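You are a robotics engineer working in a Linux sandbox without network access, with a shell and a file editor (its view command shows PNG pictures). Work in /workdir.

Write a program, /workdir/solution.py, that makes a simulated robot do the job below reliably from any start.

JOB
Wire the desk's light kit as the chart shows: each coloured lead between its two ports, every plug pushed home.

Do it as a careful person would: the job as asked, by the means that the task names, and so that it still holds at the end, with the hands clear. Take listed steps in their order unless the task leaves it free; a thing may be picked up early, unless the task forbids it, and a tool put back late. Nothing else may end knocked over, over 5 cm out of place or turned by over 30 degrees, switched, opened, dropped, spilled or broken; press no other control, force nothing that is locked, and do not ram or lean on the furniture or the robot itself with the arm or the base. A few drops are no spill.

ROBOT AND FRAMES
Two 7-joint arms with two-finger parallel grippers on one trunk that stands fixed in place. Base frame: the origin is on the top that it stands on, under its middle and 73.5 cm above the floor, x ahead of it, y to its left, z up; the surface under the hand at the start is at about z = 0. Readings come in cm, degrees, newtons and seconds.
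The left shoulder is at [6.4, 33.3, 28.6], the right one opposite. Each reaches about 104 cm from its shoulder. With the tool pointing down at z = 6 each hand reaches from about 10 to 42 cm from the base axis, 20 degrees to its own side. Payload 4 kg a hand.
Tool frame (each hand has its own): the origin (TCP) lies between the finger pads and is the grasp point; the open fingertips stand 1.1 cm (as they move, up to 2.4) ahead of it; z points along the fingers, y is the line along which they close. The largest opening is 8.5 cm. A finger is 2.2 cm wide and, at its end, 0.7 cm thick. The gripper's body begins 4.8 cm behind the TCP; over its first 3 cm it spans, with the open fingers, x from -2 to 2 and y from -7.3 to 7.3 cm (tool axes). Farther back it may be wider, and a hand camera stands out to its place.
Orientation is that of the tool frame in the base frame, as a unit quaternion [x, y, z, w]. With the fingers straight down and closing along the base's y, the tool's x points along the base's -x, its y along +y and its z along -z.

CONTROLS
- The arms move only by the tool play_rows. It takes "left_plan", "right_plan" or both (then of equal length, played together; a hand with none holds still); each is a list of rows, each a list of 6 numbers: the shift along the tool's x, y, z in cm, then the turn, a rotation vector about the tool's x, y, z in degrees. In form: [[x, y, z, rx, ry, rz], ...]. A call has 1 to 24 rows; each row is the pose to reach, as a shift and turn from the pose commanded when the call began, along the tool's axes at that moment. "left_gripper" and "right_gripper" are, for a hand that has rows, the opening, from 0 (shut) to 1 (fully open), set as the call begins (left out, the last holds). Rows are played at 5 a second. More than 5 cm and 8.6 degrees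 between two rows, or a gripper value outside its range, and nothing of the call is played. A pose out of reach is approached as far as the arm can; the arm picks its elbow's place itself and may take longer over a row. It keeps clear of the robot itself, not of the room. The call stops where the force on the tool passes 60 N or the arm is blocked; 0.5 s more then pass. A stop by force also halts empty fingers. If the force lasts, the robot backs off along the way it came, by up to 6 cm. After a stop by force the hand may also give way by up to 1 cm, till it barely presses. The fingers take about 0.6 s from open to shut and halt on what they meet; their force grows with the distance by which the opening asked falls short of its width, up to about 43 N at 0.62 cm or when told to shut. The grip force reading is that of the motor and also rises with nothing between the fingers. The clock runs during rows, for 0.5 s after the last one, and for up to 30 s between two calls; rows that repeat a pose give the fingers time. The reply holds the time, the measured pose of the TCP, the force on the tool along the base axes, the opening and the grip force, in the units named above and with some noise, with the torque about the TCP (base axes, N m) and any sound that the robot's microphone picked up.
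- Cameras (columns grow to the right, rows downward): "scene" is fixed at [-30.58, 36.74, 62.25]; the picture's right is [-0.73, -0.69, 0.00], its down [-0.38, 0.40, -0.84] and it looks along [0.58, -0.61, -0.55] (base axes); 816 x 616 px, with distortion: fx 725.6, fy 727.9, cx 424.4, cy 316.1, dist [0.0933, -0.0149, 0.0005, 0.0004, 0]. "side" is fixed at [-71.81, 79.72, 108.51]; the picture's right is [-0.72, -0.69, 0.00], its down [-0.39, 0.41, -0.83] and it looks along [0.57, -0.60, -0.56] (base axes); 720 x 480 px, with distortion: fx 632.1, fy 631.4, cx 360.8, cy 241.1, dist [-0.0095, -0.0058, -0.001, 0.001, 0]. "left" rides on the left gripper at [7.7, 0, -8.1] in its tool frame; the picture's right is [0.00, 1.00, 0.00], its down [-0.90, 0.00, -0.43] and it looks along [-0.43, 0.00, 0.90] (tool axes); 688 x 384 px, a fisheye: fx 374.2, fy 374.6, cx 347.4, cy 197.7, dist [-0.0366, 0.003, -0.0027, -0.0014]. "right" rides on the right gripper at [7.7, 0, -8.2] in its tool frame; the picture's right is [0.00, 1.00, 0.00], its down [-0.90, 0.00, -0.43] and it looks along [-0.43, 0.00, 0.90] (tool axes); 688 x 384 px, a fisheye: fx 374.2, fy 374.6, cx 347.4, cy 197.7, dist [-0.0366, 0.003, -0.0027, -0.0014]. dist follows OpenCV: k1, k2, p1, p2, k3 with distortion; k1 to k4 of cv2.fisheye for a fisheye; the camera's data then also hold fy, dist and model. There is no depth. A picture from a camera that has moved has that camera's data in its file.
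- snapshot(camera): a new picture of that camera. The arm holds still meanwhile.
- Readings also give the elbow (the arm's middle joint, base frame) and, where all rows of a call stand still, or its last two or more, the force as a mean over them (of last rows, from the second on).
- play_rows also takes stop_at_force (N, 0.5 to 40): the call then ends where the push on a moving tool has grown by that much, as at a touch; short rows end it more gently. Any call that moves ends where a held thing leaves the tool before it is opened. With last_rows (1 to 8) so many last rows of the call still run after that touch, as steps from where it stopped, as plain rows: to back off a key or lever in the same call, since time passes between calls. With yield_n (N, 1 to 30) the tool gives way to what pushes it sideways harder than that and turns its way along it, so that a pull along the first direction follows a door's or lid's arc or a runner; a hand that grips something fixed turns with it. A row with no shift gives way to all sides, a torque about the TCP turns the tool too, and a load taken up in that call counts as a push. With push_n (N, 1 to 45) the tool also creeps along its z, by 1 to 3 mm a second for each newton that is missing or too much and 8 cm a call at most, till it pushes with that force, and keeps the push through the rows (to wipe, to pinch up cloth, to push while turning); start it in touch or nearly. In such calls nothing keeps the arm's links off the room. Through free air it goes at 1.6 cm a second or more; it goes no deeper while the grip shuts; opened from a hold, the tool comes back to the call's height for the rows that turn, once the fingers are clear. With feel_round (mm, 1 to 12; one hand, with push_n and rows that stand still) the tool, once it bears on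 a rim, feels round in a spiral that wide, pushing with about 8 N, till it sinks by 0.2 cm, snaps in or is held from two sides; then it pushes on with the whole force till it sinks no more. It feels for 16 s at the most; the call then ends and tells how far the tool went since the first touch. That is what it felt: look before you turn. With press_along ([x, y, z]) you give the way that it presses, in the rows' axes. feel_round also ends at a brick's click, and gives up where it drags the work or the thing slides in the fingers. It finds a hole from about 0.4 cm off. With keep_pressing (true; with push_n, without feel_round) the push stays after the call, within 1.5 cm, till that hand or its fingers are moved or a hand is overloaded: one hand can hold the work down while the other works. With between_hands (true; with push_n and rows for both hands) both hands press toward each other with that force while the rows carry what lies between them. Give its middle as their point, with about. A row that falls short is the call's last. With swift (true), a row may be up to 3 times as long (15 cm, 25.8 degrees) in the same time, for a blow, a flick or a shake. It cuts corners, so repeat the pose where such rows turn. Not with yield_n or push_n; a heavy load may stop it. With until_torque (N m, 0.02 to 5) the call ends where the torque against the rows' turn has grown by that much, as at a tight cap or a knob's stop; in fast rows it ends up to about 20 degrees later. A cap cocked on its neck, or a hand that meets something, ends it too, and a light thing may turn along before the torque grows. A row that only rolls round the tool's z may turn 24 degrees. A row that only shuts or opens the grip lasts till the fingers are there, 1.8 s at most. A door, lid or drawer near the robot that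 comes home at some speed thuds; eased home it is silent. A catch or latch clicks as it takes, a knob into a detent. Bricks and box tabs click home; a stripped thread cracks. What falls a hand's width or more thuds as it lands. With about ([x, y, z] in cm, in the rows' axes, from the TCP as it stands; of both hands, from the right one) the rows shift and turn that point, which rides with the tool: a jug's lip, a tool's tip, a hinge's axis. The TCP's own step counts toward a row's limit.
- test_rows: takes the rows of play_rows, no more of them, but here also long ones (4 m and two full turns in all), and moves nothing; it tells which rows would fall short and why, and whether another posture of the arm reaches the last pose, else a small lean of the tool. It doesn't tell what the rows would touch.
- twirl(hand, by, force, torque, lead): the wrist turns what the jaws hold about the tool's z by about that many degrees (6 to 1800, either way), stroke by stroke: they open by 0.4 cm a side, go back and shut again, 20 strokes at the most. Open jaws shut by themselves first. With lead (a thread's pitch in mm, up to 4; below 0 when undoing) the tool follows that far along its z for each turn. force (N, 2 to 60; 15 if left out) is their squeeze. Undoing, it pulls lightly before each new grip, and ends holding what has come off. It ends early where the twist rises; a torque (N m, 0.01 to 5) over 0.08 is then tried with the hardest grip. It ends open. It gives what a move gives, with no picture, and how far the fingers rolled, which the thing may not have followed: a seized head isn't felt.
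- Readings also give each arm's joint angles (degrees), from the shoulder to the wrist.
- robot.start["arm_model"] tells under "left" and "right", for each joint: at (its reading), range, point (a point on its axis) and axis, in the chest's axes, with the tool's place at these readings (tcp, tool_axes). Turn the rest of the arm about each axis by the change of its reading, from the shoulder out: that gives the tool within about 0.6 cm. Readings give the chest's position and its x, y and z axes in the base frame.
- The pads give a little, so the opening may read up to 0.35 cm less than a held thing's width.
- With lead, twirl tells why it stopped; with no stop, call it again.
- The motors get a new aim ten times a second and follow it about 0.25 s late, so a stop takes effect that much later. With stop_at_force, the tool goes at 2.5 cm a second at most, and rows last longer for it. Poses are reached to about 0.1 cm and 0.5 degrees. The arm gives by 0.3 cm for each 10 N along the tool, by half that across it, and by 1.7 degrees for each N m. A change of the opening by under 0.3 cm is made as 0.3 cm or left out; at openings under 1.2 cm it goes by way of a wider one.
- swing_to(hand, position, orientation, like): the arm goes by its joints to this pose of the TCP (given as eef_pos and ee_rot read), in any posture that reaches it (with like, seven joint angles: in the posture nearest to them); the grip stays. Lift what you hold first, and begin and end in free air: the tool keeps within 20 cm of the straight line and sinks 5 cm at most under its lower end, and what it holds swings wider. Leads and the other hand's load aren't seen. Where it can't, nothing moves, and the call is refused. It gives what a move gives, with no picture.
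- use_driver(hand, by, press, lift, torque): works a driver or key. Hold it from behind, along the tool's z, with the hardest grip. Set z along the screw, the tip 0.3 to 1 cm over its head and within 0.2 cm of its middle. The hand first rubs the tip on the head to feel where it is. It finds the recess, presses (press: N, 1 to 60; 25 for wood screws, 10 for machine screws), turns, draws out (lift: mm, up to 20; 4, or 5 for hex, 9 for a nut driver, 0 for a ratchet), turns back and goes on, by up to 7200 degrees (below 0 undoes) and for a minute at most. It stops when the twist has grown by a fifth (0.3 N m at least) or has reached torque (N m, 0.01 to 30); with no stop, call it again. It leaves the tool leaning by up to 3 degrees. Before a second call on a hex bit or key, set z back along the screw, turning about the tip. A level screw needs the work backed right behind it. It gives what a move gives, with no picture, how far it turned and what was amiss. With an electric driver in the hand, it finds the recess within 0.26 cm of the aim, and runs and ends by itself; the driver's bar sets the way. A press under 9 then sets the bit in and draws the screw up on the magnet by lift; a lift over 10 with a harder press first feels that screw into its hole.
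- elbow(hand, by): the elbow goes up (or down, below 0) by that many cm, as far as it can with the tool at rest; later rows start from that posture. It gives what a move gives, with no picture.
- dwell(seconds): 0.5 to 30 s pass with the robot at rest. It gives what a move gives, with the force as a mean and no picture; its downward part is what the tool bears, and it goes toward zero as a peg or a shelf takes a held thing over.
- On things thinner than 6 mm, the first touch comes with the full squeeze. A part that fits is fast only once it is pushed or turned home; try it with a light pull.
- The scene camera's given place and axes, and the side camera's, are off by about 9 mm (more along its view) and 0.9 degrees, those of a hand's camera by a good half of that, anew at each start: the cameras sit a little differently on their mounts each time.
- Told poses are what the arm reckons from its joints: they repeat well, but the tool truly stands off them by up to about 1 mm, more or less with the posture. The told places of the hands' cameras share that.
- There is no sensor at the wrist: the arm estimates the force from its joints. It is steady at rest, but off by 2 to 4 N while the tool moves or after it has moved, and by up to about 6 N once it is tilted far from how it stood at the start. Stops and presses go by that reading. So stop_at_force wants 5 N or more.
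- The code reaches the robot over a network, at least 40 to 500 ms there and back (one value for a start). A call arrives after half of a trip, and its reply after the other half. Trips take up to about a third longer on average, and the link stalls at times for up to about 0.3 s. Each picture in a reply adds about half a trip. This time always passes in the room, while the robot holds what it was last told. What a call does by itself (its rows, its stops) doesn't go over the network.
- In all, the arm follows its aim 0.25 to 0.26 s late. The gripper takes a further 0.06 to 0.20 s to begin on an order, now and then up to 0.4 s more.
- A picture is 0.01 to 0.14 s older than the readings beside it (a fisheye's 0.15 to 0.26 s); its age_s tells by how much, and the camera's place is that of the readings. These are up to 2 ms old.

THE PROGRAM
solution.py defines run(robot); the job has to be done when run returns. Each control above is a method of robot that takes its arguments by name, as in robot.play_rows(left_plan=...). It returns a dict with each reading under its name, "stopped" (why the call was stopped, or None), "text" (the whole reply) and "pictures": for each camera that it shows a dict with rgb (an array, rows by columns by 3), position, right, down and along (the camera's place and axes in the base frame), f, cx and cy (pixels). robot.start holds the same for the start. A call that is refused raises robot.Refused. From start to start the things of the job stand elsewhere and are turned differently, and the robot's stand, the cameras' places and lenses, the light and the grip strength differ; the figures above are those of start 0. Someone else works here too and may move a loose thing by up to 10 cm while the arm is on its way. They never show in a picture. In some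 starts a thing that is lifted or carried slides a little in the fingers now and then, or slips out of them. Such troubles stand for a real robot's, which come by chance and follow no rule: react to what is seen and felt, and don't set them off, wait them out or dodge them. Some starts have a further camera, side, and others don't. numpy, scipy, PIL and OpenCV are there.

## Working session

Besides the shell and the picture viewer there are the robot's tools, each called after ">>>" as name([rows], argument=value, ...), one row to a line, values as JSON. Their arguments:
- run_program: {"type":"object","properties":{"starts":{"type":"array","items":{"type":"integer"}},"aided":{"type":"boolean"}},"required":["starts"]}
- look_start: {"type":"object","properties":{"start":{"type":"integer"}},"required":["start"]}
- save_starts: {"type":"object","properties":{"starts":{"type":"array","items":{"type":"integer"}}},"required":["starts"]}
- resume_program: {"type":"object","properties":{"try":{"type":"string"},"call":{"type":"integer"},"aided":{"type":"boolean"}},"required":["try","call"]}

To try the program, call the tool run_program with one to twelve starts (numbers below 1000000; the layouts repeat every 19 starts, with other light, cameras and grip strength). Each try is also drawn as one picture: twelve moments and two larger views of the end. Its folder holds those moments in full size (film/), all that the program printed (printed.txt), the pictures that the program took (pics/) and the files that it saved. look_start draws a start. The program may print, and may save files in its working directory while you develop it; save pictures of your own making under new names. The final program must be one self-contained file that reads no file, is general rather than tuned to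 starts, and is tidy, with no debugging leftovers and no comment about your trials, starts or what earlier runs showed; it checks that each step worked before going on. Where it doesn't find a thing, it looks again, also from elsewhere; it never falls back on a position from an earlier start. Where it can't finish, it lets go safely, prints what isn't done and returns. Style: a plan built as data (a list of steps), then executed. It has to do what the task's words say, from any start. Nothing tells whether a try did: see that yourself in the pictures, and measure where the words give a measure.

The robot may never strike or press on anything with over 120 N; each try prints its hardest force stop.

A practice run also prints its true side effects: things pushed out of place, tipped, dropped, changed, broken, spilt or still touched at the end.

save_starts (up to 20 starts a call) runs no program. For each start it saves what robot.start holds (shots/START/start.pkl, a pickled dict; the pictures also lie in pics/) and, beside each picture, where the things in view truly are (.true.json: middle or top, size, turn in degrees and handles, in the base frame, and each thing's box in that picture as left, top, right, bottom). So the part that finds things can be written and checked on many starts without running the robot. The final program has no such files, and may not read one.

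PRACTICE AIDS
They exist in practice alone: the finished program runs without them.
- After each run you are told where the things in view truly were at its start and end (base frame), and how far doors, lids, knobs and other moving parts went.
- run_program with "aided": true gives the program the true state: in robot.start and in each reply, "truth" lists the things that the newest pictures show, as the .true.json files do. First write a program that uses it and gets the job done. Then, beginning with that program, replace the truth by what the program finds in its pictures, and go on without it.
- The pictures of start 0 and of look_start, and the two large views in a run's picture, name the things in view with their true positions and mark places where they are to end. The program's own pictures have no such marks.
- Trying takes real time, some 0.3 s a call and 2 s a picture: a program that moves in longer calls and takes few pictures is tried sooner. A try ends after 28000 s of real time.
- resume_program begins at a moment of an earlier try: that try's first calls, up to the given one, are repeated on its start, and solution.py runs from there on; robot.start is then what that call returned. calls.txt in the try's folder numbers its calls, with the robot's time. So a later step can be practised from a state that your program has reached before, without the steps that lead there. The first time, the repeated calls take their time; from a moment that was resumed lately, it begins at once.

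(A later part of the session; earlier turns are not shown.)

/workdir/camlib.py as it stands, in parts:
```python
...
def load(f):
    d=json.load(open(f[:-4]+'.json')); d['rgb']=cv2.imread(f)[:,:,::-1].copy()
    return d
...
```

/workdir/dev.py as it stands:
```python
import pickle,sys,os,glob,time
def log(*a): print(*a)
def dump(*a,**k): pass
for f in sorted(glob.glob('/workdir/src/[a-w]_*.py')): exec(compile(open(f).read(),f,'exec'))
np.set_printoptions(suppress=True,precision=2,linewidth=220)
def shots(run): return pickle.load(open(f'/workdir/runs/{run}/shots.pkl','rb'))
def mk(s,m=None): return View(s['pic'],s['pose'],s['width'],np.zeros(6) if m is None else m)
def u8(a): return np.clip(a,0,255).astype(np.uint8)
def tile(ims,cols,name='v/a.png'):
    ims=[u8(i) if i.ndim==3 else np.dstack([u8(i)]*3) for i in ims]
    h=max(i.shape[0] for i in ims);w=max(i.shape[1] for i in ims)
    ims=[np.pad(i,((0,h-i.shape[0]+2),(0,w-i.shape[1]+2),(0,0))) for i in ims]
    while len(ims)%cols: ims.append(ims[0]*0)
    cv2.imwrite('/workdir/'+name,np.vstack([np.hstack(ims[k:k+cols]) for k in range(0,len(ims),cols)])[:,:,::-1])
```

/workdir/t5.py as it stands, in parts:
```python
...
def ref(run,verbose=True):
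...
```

>>> run_program(starts=[1,2,3,4,5,8,9,10,11,13,16,17], aided=true)

```text
start 1: the program ran to its end; ended at 39 s after 30 calls; force stops 0; side effects: none; picture: runs/006_start1/film.png
truly, at the start (base frame, cm): black lead middle [13.1, -7.1, 0.3]; black plug middle [14.0, 5.4, 0.6], turned -9.0 degrees; black plug middle [17.6, -18.7, 0.6], turned -154.0 degrees; red lead middle [15.7, 3.5, 0.3]; red plug middle [19.4, 15.6, 0.7], turned -22.0 degrees; red plug middle [17.2, -8.6, 0.7], turned -168.0 degrees; yellow lead middle [27.4, -17.6, 0.3]; yellow plug middle [30.0, -5.3, 0.7], turned -16.0 degrees; yellow plug middle [30.3, -29.7, 0.7], turned -162.0 degrees; blue lead middle [25.9, -26.1, 0.4]; blue plug middle [28.1, -13.8, 0.7], turned -13.0 degrees; blue plug middle [29.0, -38.2, 0.7], turned -161.0 degrees; amber bulb middle [41.5, -51.3, 4.7], turned -90.0 degrees; white bulb middle [33.5, -51.3, 4.7], turned -90.0 degrees; amber bulb middle [25.5, -51.3, 4.7], turned -90.0 degrees; end cap middle [42.5, -57.8, 1.4], turned -90.0 degrees
truly, at the end (base frame, cm): black lead middle [13.1, -7.1, 0.3]; black plug middle [14.0, 5.4, 0.6], turned -9.0 degrees; black plug middle [17.6, -18.7, 0.6], turned -154.0 degrees; red lead middle [15.7, 3.5, 0.3]; red plug middle [19.4, 15.6, 0.7], turned -22.0 degrees; red plug middle [17.2, -8.6, 0.7], turned -168.0 degrees; yellow lead middle [27.4, -17.6, 0.3]; yellow plug middle [30.0, -5.3, 0.7], turned -16.0 degrees; yellow plug middle [30.3, -29.7, 0.7], turned -162.0 degrees; blue lead middle [25.9, -26.1, 0.4]; blue plug middle [28.1, -13.8, 0.7], turned -13.0 degrees; blue plug middle [29.0, -38.2, 0.7], turned -161.0 degrees; trolley base middle [30.5, 51.0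, 2.1], turned -90.0 degrees; castor socket middle [28.4, 29.4, 2.0], turned -90.0 degrees; castor socket middle [33.0, 29.4, 2.0], turned -90.0 degrees; castor socket middle [37.6, 29.4, 2.0], turned -90.0 degrees

start 2: the program ran to its end; ended at 56 s after 30 calls; force stops 0; side effects: none; picture: runs/006_start2/film.png
truly, at the start (base frame, cm): black lead middle [27.3, 5.8, 0.3]; black plug middle [29.4, 18.1, 0.6], turned -14.0 degrees; black plug middle [30.6, -6.2, 0.6], turned -160.0 degrees; red lead middle [11.0, -6.7, 0.4]; red plug middle [11.2, 5.8, 0.7], turned -5.0 degrees; red plug middle [16.3, -18.0, 0.7], turned -150.0 degrees; yellow lead middle [13.4, -20.1, 0.3]; yellow plug middle [18.4, -8.7, 0.7], turned -28.0 degrees; yellow plug middle [13.7, -32.6, 0.7], turned -174.0 degrees; blue lead middle [22.2, -24.7, 0.3]; blue plug middle [24.1, -12.3, 0.7], turned -13.0 degrees; blue plug middle [25.8, -36.6, 0.7], turned -159.0 degrees; amber bulb middle [41.5, -51.3, 4.7], turned -90.0 degrees; white bulb middle [33.5, -51.3, 4.7], turned -90.0 degrees; amber bulb middle [25.5, -51.3, 4.7], turned -90.0 degrees; bulb holder middle [29.5, -51.3, 1.3], turned -90.0 degrees
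truly, at the end (base frame, cm): black lead middle [27.3, 5.8, 0.3]; black plug middle [29.4, 18.1, 0.6], turned -14.0 degrees; black plug middle [30.6, -6.2, 0.6], turned -160.0 degrees; red lead middle [11.0, -6.7, 0.4]; red plug middle [11.2, 5.8, 0.7], turned -5.0 degrees; red plug middle [16.3, -18.0, 0.7], turned -150.0 degrees; yellow lead middle [13.4, -20.1, 0.3]; yellow plug middle [18.4, -8.7, 0.7], turned -28.0 degrees; yellow plug middle [13.7, -32.6, 0.7], turned -174.0 degrees; blue lead middle [22.2, -24.7, 0.3]; blue plug middle [24.1, -12.3, 0.7], turned -13.0 degrees; blue plug middle [25.8, -36.6, 0.7], turned -159.0 degrees; trolley base middle [30.5, 51.0, 2.1], turned -90.0 degrees; castor socket middle [28.4, 29.4, 2.0], turned -90.0 degrees; castor socket middle [33.0, 29.4, 2.0], turned -90.0 degrees; castor socket middle [37.6, 29.4, 2.0], turned -90.0 degrees

start 3: the program ran to its end; ended at 43 s after 30 calls; force stops 0; side effects: none; picture: runs/006_start3/film.png
truly, at the start (base frame, cm): black lead middle [13.3, -5.2, 0.3]; black plug middle [14.6, 7.2, 0.6], turned -10.0 degrees; black plug middle [17.5, -16.9, 0.6], turned -156.0 degrees; red lead middle [18.7, 8.3, 0.3]; red plug middle [20.1, 20.7, 0.7], turned -11.0 degrees; red plug middle [22.6, -3.5, 0.7], turned -157.0 degrees; yellow lead middle [11.8, -18.1, 0.4]; yellow plug middle [15.9, -6.3, 0.7], turned -24.0 degrees; yellow plug middle [13.3, -30.5, 0.7], turned -169.0 degrees; blue lead middle [26.1, -25.0, 0.3]; blue plug middle [30.1, -13.2, 0.7], turned -23.0 degrees; blue plug middle [27.6, -37.4, 0.7], turned -169.0 degrees; amber bulb middle [41.5, -51.3, 4.7], turned -90.0 degrees; white bulb middle [33.5, -51.3, 4.7], turned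 -90.0 degrees; end cap middle [42.5, -57.8, 1.4], turned -90.0 degrees; amber bulb middle [25.5, -51.3, 4.7], turned -90.0 degrees
truly, at the end (base frame, cm): black lead middle [13.3, -5.2, 0.3]; black plug middle [14.6, 7.2, 0.6], turned -10.0 degrees; black plug middle [17.5, -16.9, 0.6], turned -156.0 degrees; red lead middle [18.7, 8.3, 0.3]; red plug middle [20.1, 20.7, 0.7], turned -11.0 degrees; red plug middle [22.6, -3.5, 0.7], turned -157.0 degrees; yellow lead middle [11.8, -18.1, 0.4]; yellow plug middle [15.9, -6.3, 0.7], turned -24.0 degrees; yellow plug middle [13.3, -30.5, 0.7], turned -169.0 degrees; blue lead middle [26.1, -25.0, 0.3]; blue plug middle [30.1, -13.2, 0.7], turned -23.0 degrees; blue plug middle [27.6, -37.4, 0.7], turned -169.0 degrees; trolley base middle [30.5, 51.0, 2.1], turned -90.0 degrees; castor socket middle [28.4, 29.4, 2.0], turned -90.0 degrees; castor socket middle [33.0, 29.4, 2.0], turned -90.0 degrees; castor socket middle [37.6, 29.4, 2.0], turned -90.0 degrees

start 4: the program ran to its end; ended at 40 s after 30 calls; force stops 0; side effects: none; picture: runs/006_start4/film.png
truly, at the start (base frame, cm): black lead middle [15.2, -5.8, 0.3]; black plug middle [23.5, 3.5, 0.6], turned -46.0 degrees; black plug middle [11.7, -17.8, 0.6], turned 168.0 degrees; red lead middle [9.0, -6.1, 0.3]; red plug middle [16.2, 4.1, 0.7], turned -40.0 degrees; red plug middle [6.9, -18.4, 0.7], turned 175.0 degrees; yellow lead middle [16.4, -16.0, 0.3]; yellow plug middle [19.4, -3.9, 0.7], turned -19.0 degrees; yellow plug middle [18.8, -28.3, 0.7], turned -164.0 degrees; blue lead middle [20.8, -25.4, 0.3]; blue plug middle [26.4, -14.7, 0.7], turned -33.0 degrees; blue plug middle [19.6, -38.1,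 0.7], turned -179.0 degrees; amber bulb middle [41.5, -51.3, 4.7], turned -90.0 degrees; white bulb middle [33.5, -51.3, 4.7], turned -90.0 degrees; amber bulb middle [25.5, -51.3, 4.7], turned -90.0 degrees; end cap middle [42.5, -57.8, 1.4], turned -90.0 degrees
truly, at the end (base frame, cm): black lead middle [15.2, -5.8, 0.3]; black plug middle [23.5, 3.5, 0.6], turned -46.0 degrees; black plug middle [11.7, -17.8, 0.6], turned 168.0 degrees; red lead middle [9.0, -6.1, 0.3]; red plug middle [16.2, 4.1, 0.7], turned -40.0 degrees; red plug middle [6.9, -18.4, 0.7], turned 175.0 degrees; yellow lead middle [16.4, -16.0, 0.3]; yellow plug middle [19.4, -3.9, 0.7], turned -19.0 degrees; yellow plug middle [18.8, -28.3, 0.7], turned -164.0 degrees; blue lead middle [20.8, -25.4, 0.3]; blue plug middle [26.4, -14.7, 0.7], turned -33.0 degrees; blue plug middle [19.6, -38.1, 0.7], turned -179.0 degrees; trolley base middle [30.5, 51.0, 2.1], turned -90.0 degrees; castor socket middle [28.4, 29.4, 2.0], turned -90.0 degrees; castor socket middle [33.0, 29.4, 2.0], turned -90.0 degrees; castor socket middle [37.6, 29.4, 2.0], turned -90.0 degrees

start 5: the program ran to its end; ended at 35 s after 30 calls; force stops 0; side effects: none; picture: runs/006_start5/film.png
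truly, at the start (base frame, cm): black lead middle [27.0, 7.1, 0.3]; black plug middle [30.1, 19.1, 0.6], turned -19.0 degrees; black plug middle [29.4, -5.2, 0.6], turned -164.0 degrees; red lead middle [12.8, -0.8, 0.3]; red plug middle [20.2, 9.3, 0.7], turned -41.0 degrees; red plug middle [10.4, -13.0, 0.7], turned 174.0 degrees; yellow lead middle [21.3, -19.4, 0.5]; yellow plug middle [19.2, -7.2, 0.7], turned 4.0 degrees; yellow plug middle [29.1, -29.1, 0.7], turned -135.0 degrees; blue lead middle [19.6, -22.7, 0.3]; blue plug middle [26.9, -12.6, 0.7], turned -38.0 degrees; blue plug middle [17.2, -35.0, 0.7], turned 175.0 degrees; amber bulb middle [41.5, -51.3, 4.7], turned -90.0 degrees; white bulb middle [33.5, -51.3, 4.7], turned -90.0 degrees; end cap middle [42.5, -57.8, 1.4], turned -90.0 degrees; amber bulb middle [25.5, -51.3, 4.7], turned -90.0 degrees
truly, at the end (base frame, cm): black lead middle [27.0, 7.1, 0.3]; black plug middle [30.1, 19.1, 0.6], turned -19.0 degrees; black plug middle [29.4, -5.2, 0.6], turned -164.0 degrees; red lead middle [12.8, -0.8, 0.3]; red plug middle [20.2, 9.3, 0.7], turned -41.0 degrees; red plug middle [10.4, -13.0, 0.7], turned 174.0 degrees; yellow lead middle [21.3, -19.4, 0.5]; yellow plug middle [19.2, -7.2, 0.7], turned 4.0 degrees; yellow plug middle [29.1, -29.1, 0.7], turned -135.0 degrees; blue lead middle [19.6, -22.7, 0.3]; blue plug middle [26.9, -12.6, 0.7], turned -38.0 degrees; blue plug middle [17.2, -35.0, 0.7], turned 175.0 degrees; trolley base middle [30.5, 51.0, 2.1], turned -90.0 degrees; castor socket middle [28.4, 29.4, 2.0], turned -90.0 degrees; castor socket middle [33.0, 29.4, 2.0], turned -90.0 degrees; castor socket middle [37.6, 29.4, 2.0], turned -90.0 degrees

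start 8: the program ran to its end; ended at 41 s after 30 calls; force stops 0; side effects: none; picture: runs/006_start8/film.png
truly, at the start (base frame, cm): black lead middle [27.5, -8.2, 0.3]; black plug middle [30.1, 4.0, 0.6], turned -17.0 degrees; black plug middle [30.4, -20.4, 0.6], turned -162.0 degrees; red lead middle [11.8, -13.7, 0.3]; red plug middle [16.7, -2.2, 0.7], turned -27.0 degrees; red plug middle [12.4, -26.2, 0.7], turned -173.0 degrees; yellow lead middle [14.6, -31.5, 0.3]; yellow plug middle [19.5, -20.1, 0.7], turned -28.0 degrees; yellow plug middle [15.0, -44.0, 0.7], turned -173.0 degrees; blue lead middle [24.9, -40.6, 0.3]; blue plug middle [26.5, -28.3, 0.7], turned -12.0 degrees; blue plug middle [28.7, -52.5, 0.7], turned -158.0 degrees; white bulb middle [33.5, -66.3, 4.7], turned -90.0 degrees; amber bulb middle [41.5, -66.3, 4.7], turned -90.0 degrees; amber bulb middle [25.5, -66.3, 4.7], turned -90.0 degrees; bulb holder middle [29.5, -66.3, 1.3], turned -90.0 degrees
truly, at the end (base frame, cm): black lead middle [27.5, -8.2, 0.3]; black plug middle [30.1, 4.0, 0.6], turned -17.0 degrees; black plug middle [30.4, -20.4, 0.6], turned -162.0 degrees; red lead middle [11.8, -13.7, 0.3]; red plug middle [16.7, -2.2, 0.7], turned -27.0 degrees; red plug middle [12.4, -26.2, 0.7], turned -173.0 degrees; yellow lead middle [14.6, -31.5, 0.3]; yellow plug middle [19.5, -20.1, 0.7], turned -28.0 degrees; yellow plug middle [15.0, -44.0, 0.7], turned -173.0 degrees; blue lead middle [24.9, -40.6, 0.3]; blue plug middle [26.5, -28.3, 0.7], turned -12.0 degrees; blue plug middle [28.7, -52.5, 0.7], turned -158.0 degrees; trolley base middle [30.5, 36.0, 2.1], turned -90.0 degrees; castor socket middle [33.0, 10.0, 2.0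], turned -90.0 degrees; castor socket middle [28.4, 10.0, 2.0], turned -90.0 degrees; castor holder middle [29.8, 61.7, 1.7], turned -90.0 degrees

start 9: the program ran to its end; ended at 59 s after 30 calls; force stops 0; side effects: none; picture: runs/006_start9/film.png
truly, at the start (base frame, cm): black lead middle [26.5, 5.6, 0.3]; black plug middle [28.5, 17.9, 0.6], turned -14.0 degrees; black plug middle [30.0, -6.4, 0.6], turned -159.0 degrees; red lead middle [12.4, -1.4, 0.3]; red plug middle [13.6, 11.0, 0.7], turned -10.0 degrees; red plug middle [16.5, -13.2, 0.7], turned -157.0 degrees; yellow lead middle [12.5, -16.1, 0.4]; yellow plug middle [14.8, -3.9, 0.7], turned -16.0 degrees; yellow plug middle [15.9, -28.1, 0.7], turned -160.0 degrees; blue lead middle [26.0, -25.0, 0.3]; blue plug middle [29.4, -13.0, 0.7], turned -20.0 degrees; blue plug middle [28.1, -37.3, 0.7], turned -166.0 degrees; amber bulb middle [41.5, -51.3, 4.7], turned -90.0 degrees; white bulb middle [33.5, -51.3, 4.7], turned -90.0 degrees; amber bulb middle [25.5, -51.3, 4.7], turned -90.0 degrees; bulb holder middle [29.5, -51.3, 1.3], turned -90.0 degrees
truly, at the end (base frame, cm): black lead middle [26.5, 5.6, 0.3]; black plug middle [28.5, 17.9, 0.6], turned -14.0 degrees; black plug middle [30.0, -6.4, 0.6], turned -159.0 degrees; red lead middle [12.4, -1.4, 0.3]; red plug middle [13.6, 11.0, 0.7], turned -10.0 degrees; red plug middle [16.5, -13.2, 0.7], turned -157.0 degrees; yellow lead middle [12.5, -16.1, 0.4]; yellow plug middle [14.8, -3.9, 0.7], turned -16.0 degrees; yellow plug middle [15.9, -28.1, 0.7], turned -160.0 degrees; blue lead middle [26.0, -25.0, 0.3]; blue plug middle [29.4, -13.0, 0.7], turned -20.0 degrees; blue plug middle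 [28.1, -37.3, 0.7], turned -166.0 degrees; trolley base middle [30.5, 51.0, 2.1], turned -90.0 degrees; castor socket middle [28.4, 29.4, 2.0], turned -90.0 degrees; castor socket middle [33.0, 29.4, 2.0], turned -90.0 degrees; castor socket middle [37.6, 29.4, 2.0], turned -90.0 degrees

start 10: the program ran to its end; ended at 50 s after 30 calls; force stops 0; side effects: none; picture: runs/006_start10/film.png
truly, at the start (base frame, cm): black lead middle [12.2, 0.8, 0.3]; black plug middle [13.8, 13.2, 0.6], turned -10.0 degrees; black plug middle [15.9, -11.1, 0.7], turned -158.0 degrees; red lead middle [18.4, 6.2, 0.3]; red plug middle [18.1, 18.7, 0.7], turned -3.0 degrees; red plug middle [24.0, -4.9, 0.7], turned -149.0 degrees; yellow lead middle [14.2, -15.3, 0.3]; yellow plug middle [17.9, -3.4, 0.7], turned -22.0 degrees; yellow plug middle [15.9, -27.7, 0.7], turned -168.0 degrees; blue lead middle [22.8, -26.0, 0.3]; blue plug middle [26.1, -13.9, 0.7], turned -20.0 degrees; blue plug middle [24.9, -38.3, 0.7], turned -166.0 degrees; amber bulb middle [41.5, -51.3, 4.7], turned -90.0 degrees; white bulb middle [33.5, -51.3, 4.7], turned -90.0 degrees; amber bulb middle [25.5, -51.3, 4.7], turned -90.0 degrees; bulb holder middle [29.5, -51.3, 1.3], turned -90.0 degrees
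truly, at the end (base frame, cm): black lead middle [12.2, 0.8, 0.3]; black plug middle [13.8, 13.2, 0.6], turned -10.0 degrees; black plug middle [15.9, -11.1, 0.7], turned -158.0 degrees; red lead middle [18.4, 6.2, 0.3]; red plug middle [18.1, 18.7, 0.7], turned -3.0 degrees; red plug middle [24.0, -4.9, 0.7], turned -149.0 degrees; yellow lead middle [14.2, -15.3, 0.3]; yellow plug middle [17.9, -3.4, 0.7], turned -22.0 degrees; yellow plug middle [15.9, -27.7, 0.7], turned -168.0 degrees; blue lead middle [22.8, -26.0, 0.3]; blue plug middle [26.1, -13.9, 0.7], turned -20.0 degrees; blue plug middle [24.9, -38.3, 0.7], turned -166.0 degrees; trolley base middle [30.5, 51.0, 2.1], turned -90.0 degrees; castor socket middle [28.4, 29.4, 2.0], turned -90.0 degrees; castor socket middle [33.0, 29.4, 2.0], turned -90.0 degrees; castor socket middle [37.6, 29.4, 2.0], turned -90.0 degrees

start 11: the program ran to its end; ended at 39 s after 30 calls; force stops 0; side effects: none; picture: runs/006_start11/film.png
truly, at the start (base frame, cm): black lead middle [26.9, -3.0, 0.3]; black plug middle [30.6, 8.9, 0.6], turned -21.0 degrees; black plug middle [28.8, -15.3, 0.6], turned -167.0 degrees; red lead middle [17.5, -3.7, 0.3]; red plug middle [19.8, 8.6, 0.7], turned -15.0 degrees; red plug middle [20.7, -15.8, 0.7], turned -161.0 degrees; yellow lead middle [17.2, -35.7, 0.3]; yellow plug middle [21.8, -24.2, 0.7], turned -24.0 degrees; yellow plug middle [17.9, -48.1, 0.7], turned -171.0 degrees; blue lead middle [18.1, -29.3, 0.5]; blue plug middle [13.9, -17.5, 0.7], turned 14.0 degrees; blue plug middle [26.9, -38.3, 0.7], turned -133.0 degrees; white bulb middle [33.5, -61.3, 4.7], turned -90.0 degrees; amber bulb middle [41.5, -61.3, 4.7],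 turned -90.0 degrees; amber bulb middle [25.5, -61.3, 4.7], turned -90.0 degrees; bulb holder middle [29.5, -61.3, 1.3], turned -90.0 degrees
truly, at the end (base frame, cm): black lead middle [26.9, -3.0, 0.3]; black plug middle [30.6, 8.9, 0.6], turned -21.0 degrees; black plug middle [28.8, -15.3, 0.6], turned -167.0 degrees; red lead middle [17.5, -3.7, 0.3]; red plug middle [19.8, 8.6, 0.7], turned -15.0 degrees; red plug middle [20.7, -15.8, 0.7], turned -161.0 degrees; yellow lead middle [17.2, -35.7, 0.3]; yellow plug middle [21.8, -24.2, 0.7], turned -24.0 degrees; yellow plug middle [17.9, -48.1, 0.7], turned -171.0 degrees; blue lead middle [18.1, -29.3, 0.5]; blue plug middle [13.9, -17.5, 0.7], turned 14.0 degrees; blue plug middle [26.9, -38.3, 0.7], turned -133.0 degrees; trolley base middle [30.5, 41.0, 2.1], turned -90.0 degrees; castor socket middle [33.0, 15.0, 2.0], turned -90.0 degrees; castor socket middle [28.4, 15.0, 2.0], turned -90.0 degrees; castor holder middle [29.8, 66.7, 1.7], turned -90.0 degrees

start 13: the program ran to its end; ended at 52 s after 30 calls; force stops 0; side effects: none; picture: runs/006_start13/film.png
truly, at the start (base frame, cm): black lead middle [15.0, -2.2, 1.0]; black plug middle [17.3, 10.0, 0.6], turned -16.0 degrees; black plug middle [18.0, -14.3, 0.6], turned -161.0 degrees; red lead middle [18.3, 5.1, 0.3]; red plug middle [20.4, 17.7, 0.7], turned -15.0 degrees; red plug middle [21.2, -6.7, 0.7], turned -161.0 degrees; yellow lead middle [14.8, -17.8, 0.3]; yellow plug middle [14.9, -5.3, 0.7], turned -5.0 degrees; yellow plug middle [20.1, -29.2, 0.7], turned -151.0 degrees; blue lead middle [25.4, -22.5, 0.3]; blue plug middle [30.1, -10.9, 0.7], turned -27.0 degrees; blue plug middle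 [26.1, -35.0, 0.7], turned -172.0 degrees; white bulb middle [33.5, -51.3, 4.7], turned -90.0 degrees; amber bulb middle [41.5, -51.3, 4.7], turned -90.0 degrees; amber bulb middle [25.5, -51.3, 4.7], turned -90.0 degrees; castor socket middle [33.0, 25.0, 2.0], turned -90.0 degrees
truly, at the end (base frame, cm): black lead middle [15.0, -2.2, 1.0]; black plug middle [17.3, 10.0, 0.6], turned -16.0 degrees; black plug middle [18.0, -14.3, 0.6], turned -161.0 degrees; red lead middle [18.3, 5.1, 0.3]; red plug middle [20.4, 17.7, 0.7], turned -15.0 degrees; red plug middle [21.2, -6.7, 0.7], turned -161.0 degrees; yellow lead middle [14.8, -17.8, 0.3]; yellow plug middle [14.9, -5.3, 0.7], turned -5.0 degrees; yellow plug middle [20.1, -29.2, 0.7], turned -151.0 degrees; blue lead middle [25.4, -22.5, 0.3]; blue plug middle [30.1, -10.9, 0.7], turned -27.0 degrees; blue plug middle [26.1, -35.0, 0.7], turned -172.0 degrees; trolley base middle [30.5, 51.0, 2.1], turned -90.0 degrees; castor socket middle [28.4, 29.4, 2.0], turned -90.0 degrees; castor socket middle [33.0, 29.4, 2.0], turned -90.0 degrees; castor socket middle [37.6, 29.4, 2.0], turned -90.0 degrees

start 16: the program ran to its end; ended at 34 s after 30 calls; force stops 0; side effects: none; picture: runs/006_start16/film.png
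truly, at the start (base frame, cm): black lead middle [14.4, 2.3, 0.3]; black plug middle [15.3, 14.7, 0.6], turned -9.0 degrees; black plug middle [18.9, -9.4, 0.6], turned -156.0 degrees; red lead middle [10.7, -3.3, 0.5]; red plug middle [18.2, 6.6, 0.7], turned -43.0 degrees; red plug middle [8.4, -15.5, 0.7], turned 173.0 degrees; yellow lead middle [13.2, -22.4, 0.3]; yellow plug middle [12.9, -9.9, 0.7], turned -3.0 degrees; yellow plug middle [18.7, -33.6, 0.7], turned -149.0 degrees; blue lead middle [24.7, -25.3, 0.3]; blue plug middle [25.5, -12.8, 0.7], turned -8.0 degrees; blue plug middle [29.4, -36.9, 0.7], turned -154.0 degrees; amber bulb middle [41.5, -51.3, 4.7], turned -90.0 degrees; white bulb middle [33.5, -51.3, 4.7], turned -90.0 degrees; amber bulb middle [25.5, -51.3, 4.7], turned -90.0 degrees; end cap middle [42.5, -57.8, 1.4], turned -90.0 degrees
truly, at the end (base frame, cm): black lead middle [14.4, 2.3, 0.3]; black plug middle [15.3, 14.7, 0.6], turned -9.0 degrees; black plug middle [18.9, -9.4, 0.6], turned -156.0 degrees; red lead middle [10.7, -3.3, 0.5]; red plug middle [18.2, 6.6, 0.7], turned -43.0 degrees; red plug middle [8.4, -15.5, 0.7], turned 173.0 degrees; yellow lead middle [13.2, -22.4, 0.3]; yellow plug middle [12.9, -9.9, 0.7], turned -3.0 degrees; yellow plug middle [18.7, -33.6, 0.7], turned -149.0 degrees; blue lead middle [24.7, -25.3, 0.3]; blue plug middle [25.5, -12.8, 0.7], turned -8.0 degrees; blue plug middle [29.4, -36.9, 0.7], turned -154.0 degrees; trolley base middle [30.5, 51.0, 2.1], turned -90.0 degrees; castor socket middle [28.4, 29.4, 2.0], turned -90.0 degrees; castor socket middle [28.4, 25.0, 2.0], turned -90.0 degrees; castor socket middle [33.0, 29.4, 2.0], turned -90.0 degrees

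start 17: the program ran to its end; ended at 50 s after 30 calls; force stops 0; side effects: none; picture: runs/006_start17/film.png
truly, at the start (base frame, cm): black lead middle [26.3, 5.9, 0.3]; black plug middle [29.4, 18.0, 0.6], turned -16.0 degrees; black plug middle [29.0, -6.1, 0.6], turned -158.0 degrees; red lead middle [23.6, 10.8, 0.5]; red plug middle [22.0, 23.1, 0.7], turned 3.0 degrees; red plug middle [30.6, 0.4, 0.7], turned -142.0 degrees; yellow lead middle [13.1, -16.3, 0.3]; yellow plug middle [17.3, -4.5, 0.7], turned -24.0 degrees; yellow plug middle [14.4, -28.7, 0.7], turned -170.0 degrees; blue lead middle [23.4, -26.8, 0.3]; blue plug middle [26.4, -14.7, 0.7], turned -18.0 degrees; blue plug middle [25.9, -39.1, 0.7], turned -164.0 degrees; amber bulb middle [41.5, -51.3, 4.7], turned -90.0 degrees; white bulb middle [33.5, -51.3, 4.7], turned -90.0 degrees; amber bulb middle [25.5, -51.3, 4.7], turned -90.0 degrees; bulb holder middle [29.5, -51.3, 1.3], turned -90.0 degrees
truly, at the end (base frame, cm): black lead middle [26.3, 5.9, 0.3]; black plug middle [29.4, 18.0, 0.6], turned -16.0 degrees; black plug middle [29.0, -6.1, 0.6], turned -158.0 degrees; red lead middle [23.6, 10.8, 0.5]; red plug middle [22.0, 23.1, 0.7], turned 3.0 degrees; red plug middle [30.6, 0.4, 0.7], turned -142.0 degrees; yellow lead middle [13.1, -16.3, 0.3]; yellow plug middle [17.3, -4.5, 0.7], turned -24.0 degrees; yellow plug middle [14.4, -28.7, 0.7], turned -170.0 degrees; blue lead middle [23.4, -26.8, 0.3]; blue plug middle [26.4, -14.7, 0.7], turned -18.0 degrees; blue plug middle [25.9, -39.1, 0.7], turned -164.0 degrees; trolley base middle [30.5, 51.0, 2.1], turned -90.0 degrees; castor socket middle [28.4, 29.4, 2.0], turned -90.0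 degrees; castor socket middle [33.0, 29.4, 2.0], turned -90.0 degrees; castor socket middle [37.6, 29.4, 2.0], turned -90.0 degrees
```

```bash
cd /workdir; ls -la --time-style=full-iso runs/006*/shots.pkl | cut -c40-; grep -h False runs/006*/log.txt | cut -c1-250 | head -8; python3 t5.py | grep -v dy; cat > t6.py <<'E'
from dev import *
R=pickle.load(open('v/ref.pkl','rb'));ims=[]
for run in list(R)[2:10]:
    S=shots(run)
    for k in (2,5) if len(ims)%4==0 else (9,12):
        ims.append(cv2.resize(S[k]['pic']['rgb'][220:,40:360] if k in(2,9) else S[k]['pic']['rgb'][220:,190:510],None,fx=1.4,fy=1.4,interpolation=cv2.INTER_CUBIC))
tile(ims,4)
E
python3 t6.py
```

```text
12-26 17:58:05.191789103 +0000 runs/006_start1/shots.pkl
12-26 17:57:37.579788093 +0000 runs/006_start10/shots.pkl
12-26 17:58:05.291789106 +0000 runs/006_start11/shots.pkl
12-26 17:57:43.935788326 +0000 runs/006_start13/shots.pkl
12-26 17:57:13.935787229 +0000 runs/006_start16/shots.pkl
12-26 17:58:16.455789514 +0000 runs/006_start17/shots.pkl
12-26 17:58:53.851790881 +0000 runs/006_start2/shots.pkl
12-26 17:57:28.083787746 +0000 runs/006_start3/shots.pkl
12-26 17:58:36.147790234 +0000 runs/006_start4/shots.pkl
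12-26 17:58:32.331790094 +0000 runs/006_start5/shots.pkl
12-26 17:58:41.803790441 +0000 runs/006_start8/shots.pkl
12-26 17:58:17.539789554 +0000 runs/006_start9/shots.pkl
move right [25.23 -2.   13.63] False [ 0.11 -4.47  4.05] [ 0.01 12.8   0.11] [ 112.1   45.1   97.1  120.2  -46.9   74.6 -175.4] 1.8 2.5 None
move right [25.89 -5.78 10.31] False [ 1.2  -5.09 -0.01] [ -6.08  -0.28 -35.09] [ 111.8   45.2   87.8  136.2  -58.6   48.  -169.5] 2.2 2.4 None
move right [25.23 -2.   13.63] False [ 0.07 -4.46  4.04] [ 0.1  12.57 -0.13] [ 112.4   45.2   97.2  120.3  -46.9   74.5 -175.4] 2.3 2.3 None
move right [25.89 -5.78 10.31] False [ 1.11 -4.47 -0.02] [ -5.37  -0.12 -30.09] [  96.1   97.4  134.7  134.4  -67.3  117.6 -147.9] 4.8 6.7 None
move right [25.23 -2.   13.63] False [ 0.11 -4.52  3.99] [-0.23 12.69  0.02] [ 112.2   44.9   97.2  120.5  -47.    74.2 -175.3] 1.7 2.0 None
move right [25.89 -5.78 10.31] False [ 1.14 -4.79  0.09] [ -5.73  -0.42 -33.15] [ 112.2   45.    87.3  135.5  -57.4   47.8 -173.3] 2.2 2.2 None
move right [25.23 -2.   13.63] False [ 0.1  -4.43  4.03] [ 0.33 12.57 -0.15] [ 112.3   45.2   97.1  120.1  -46.8   74.5 -175.7] 1.7 2.4 None
move right [25.89 -5.78 10.31] False [ 1.04 -4.41 -0.07] [ -5.71   0.36 -30.3 ] [  96.    97.   134.3  134.7  -67.4  117.5 -147.4] 4.3 7.6 None
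005_start0 53 rms 0.26 0.6 L [ 0.1  -0.05 -0.33  0.23 -0.09  0.06] R [-0.04 -0.08 -0.97 -0.25 -0.98 -0.18] B [ 32.43 -15.88   3.47   0.02] 
005_start12 35 rms 0.51 1.2 L [-0.19 -0.16 -0.08 -0.61  0.2  -0.34] R [ 0.46 -0.16  0.4  -0.35 -0.01  0.07] B [ 32.62 -31.1    4.02   0.51] 
005_start15 47 rms 0.22 1.2 L [ 0.22 -0.49 -0.19 -0.14  0.02  0.12] R [-0.18 -0.32 -0.39 -0.28 -0.17  0.55] B [ 27.46 -20.98   3.42  -0.07] 
005_start6 49 rms 0.17 0.6 L [-0.62 -0.4   0.52 -0.01  0.29  0.1 ] R [-0.21  0.97  0.3  -0.1   0.44  0.02] B [ 32.47 -11.13   3.82   0.08] 
006_start1 53 rms 0.27 0.6 L [ 0.33 -0.14  0.09  0.18  0.38 -0.45] R [-0.29  0.04 -0.43 -0.26 -0.29  0.04] B [ 32.47 -10.92   3.44   0.28] 
006_start10 51 rms 0.19 0.6 L [-0.8   0.39 -0.11  0.12 -0.12 -0.03] R [-0.01  0.23  1.01 -0.25  0.61 -0.07] B [ 32.49 -11.05   3.84  -0.15] 
006_start11 52 rms 0.19 0.6 L [ 0.67  0.1   0.4   0.13 -0.65 -0.25] R [-0.34  0.28  0.27 -0.18  0.3   0.55] B [ 32.46 -21.02   3.51   0.14] 
006_start13 51 rms 0.26 1.2 L [ 0.02  0.05  0.7  -0.2   0.05 -0.19] R [-0.29  0.01 -0.17 -0.51 -0.24  0.01] B [ 32.57 -10.95   3.76   0.23] 
006_start16 51 rms 0.21 0.7 L [-0.46 -0.29  0.55 -0.42  0.26 -0.62] R [-0.27  0.75  0.04  0.83  0.27 -0.66] B [ 32.51 -10.95   3.69   0.34] 
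006_start17 53 rms 0.44 1.1 L [ 0.43  0.05 -0.49  0.52 -0.11  0.08] R [-0.17 -0.02 -0.53  0.03 -0.3   0.06] B [ 32.56 -11.01   3.7    0.32] 
006_start2 52 rms 0.2 0.6 L [-0.08  0.81 -1.03 -0.09 -0.    0.05] R [ 0.05  0.54  0.02 -0.36 -0.08  0.45] B [ 32.5  -10.84   3.72   0.21] 
006_start3 51 rms 0.15 0.5 L [ 0.13  0.02  0.76  0.17  0.11 -0.4 ] R [0.33 0.17 1.12 0.25 0.19 0.02] B [ 32.43 -10.98   3.57  -0.03] 
006_start4 51 rms 0.18 0.5 L [-0.36 -0.57  1.24 -0.1  -0.12  0.3 ] R [ 0.32  0.03  0.28  0.38 -0.15  0.19] B [ 32.49 -10.94   3.74  -0.01] 
006_start5 53 rms 0.45 1.4 L [ 0.09 -0.12  0.37 -0.38  0.46 -0.03] R [ 0.71 -0.25 -0.09  0.13 -0.08  0.2 ] B [ 32.42 -11.09   3.4    0.1 ] 
006_start8 48 rms 0.38 0.9 L [ 0.27 -0.21  0.91  0.2  -0.31 -0.03] R [ 0.14 -0.11 -1.13  0.12 -0.28 -0.38] B [ 32.53 -26.03   3.56   0.18] 
006_start9 51 rms 0.18 0.4 L [ 0.19  0.14  1.22  0.51  0.17 -0.04] R [ 0.38 -0.12 -0.56  0.46  0.19 -0.31] B [ 32.46 -10.99   3.64   0.07] 
```

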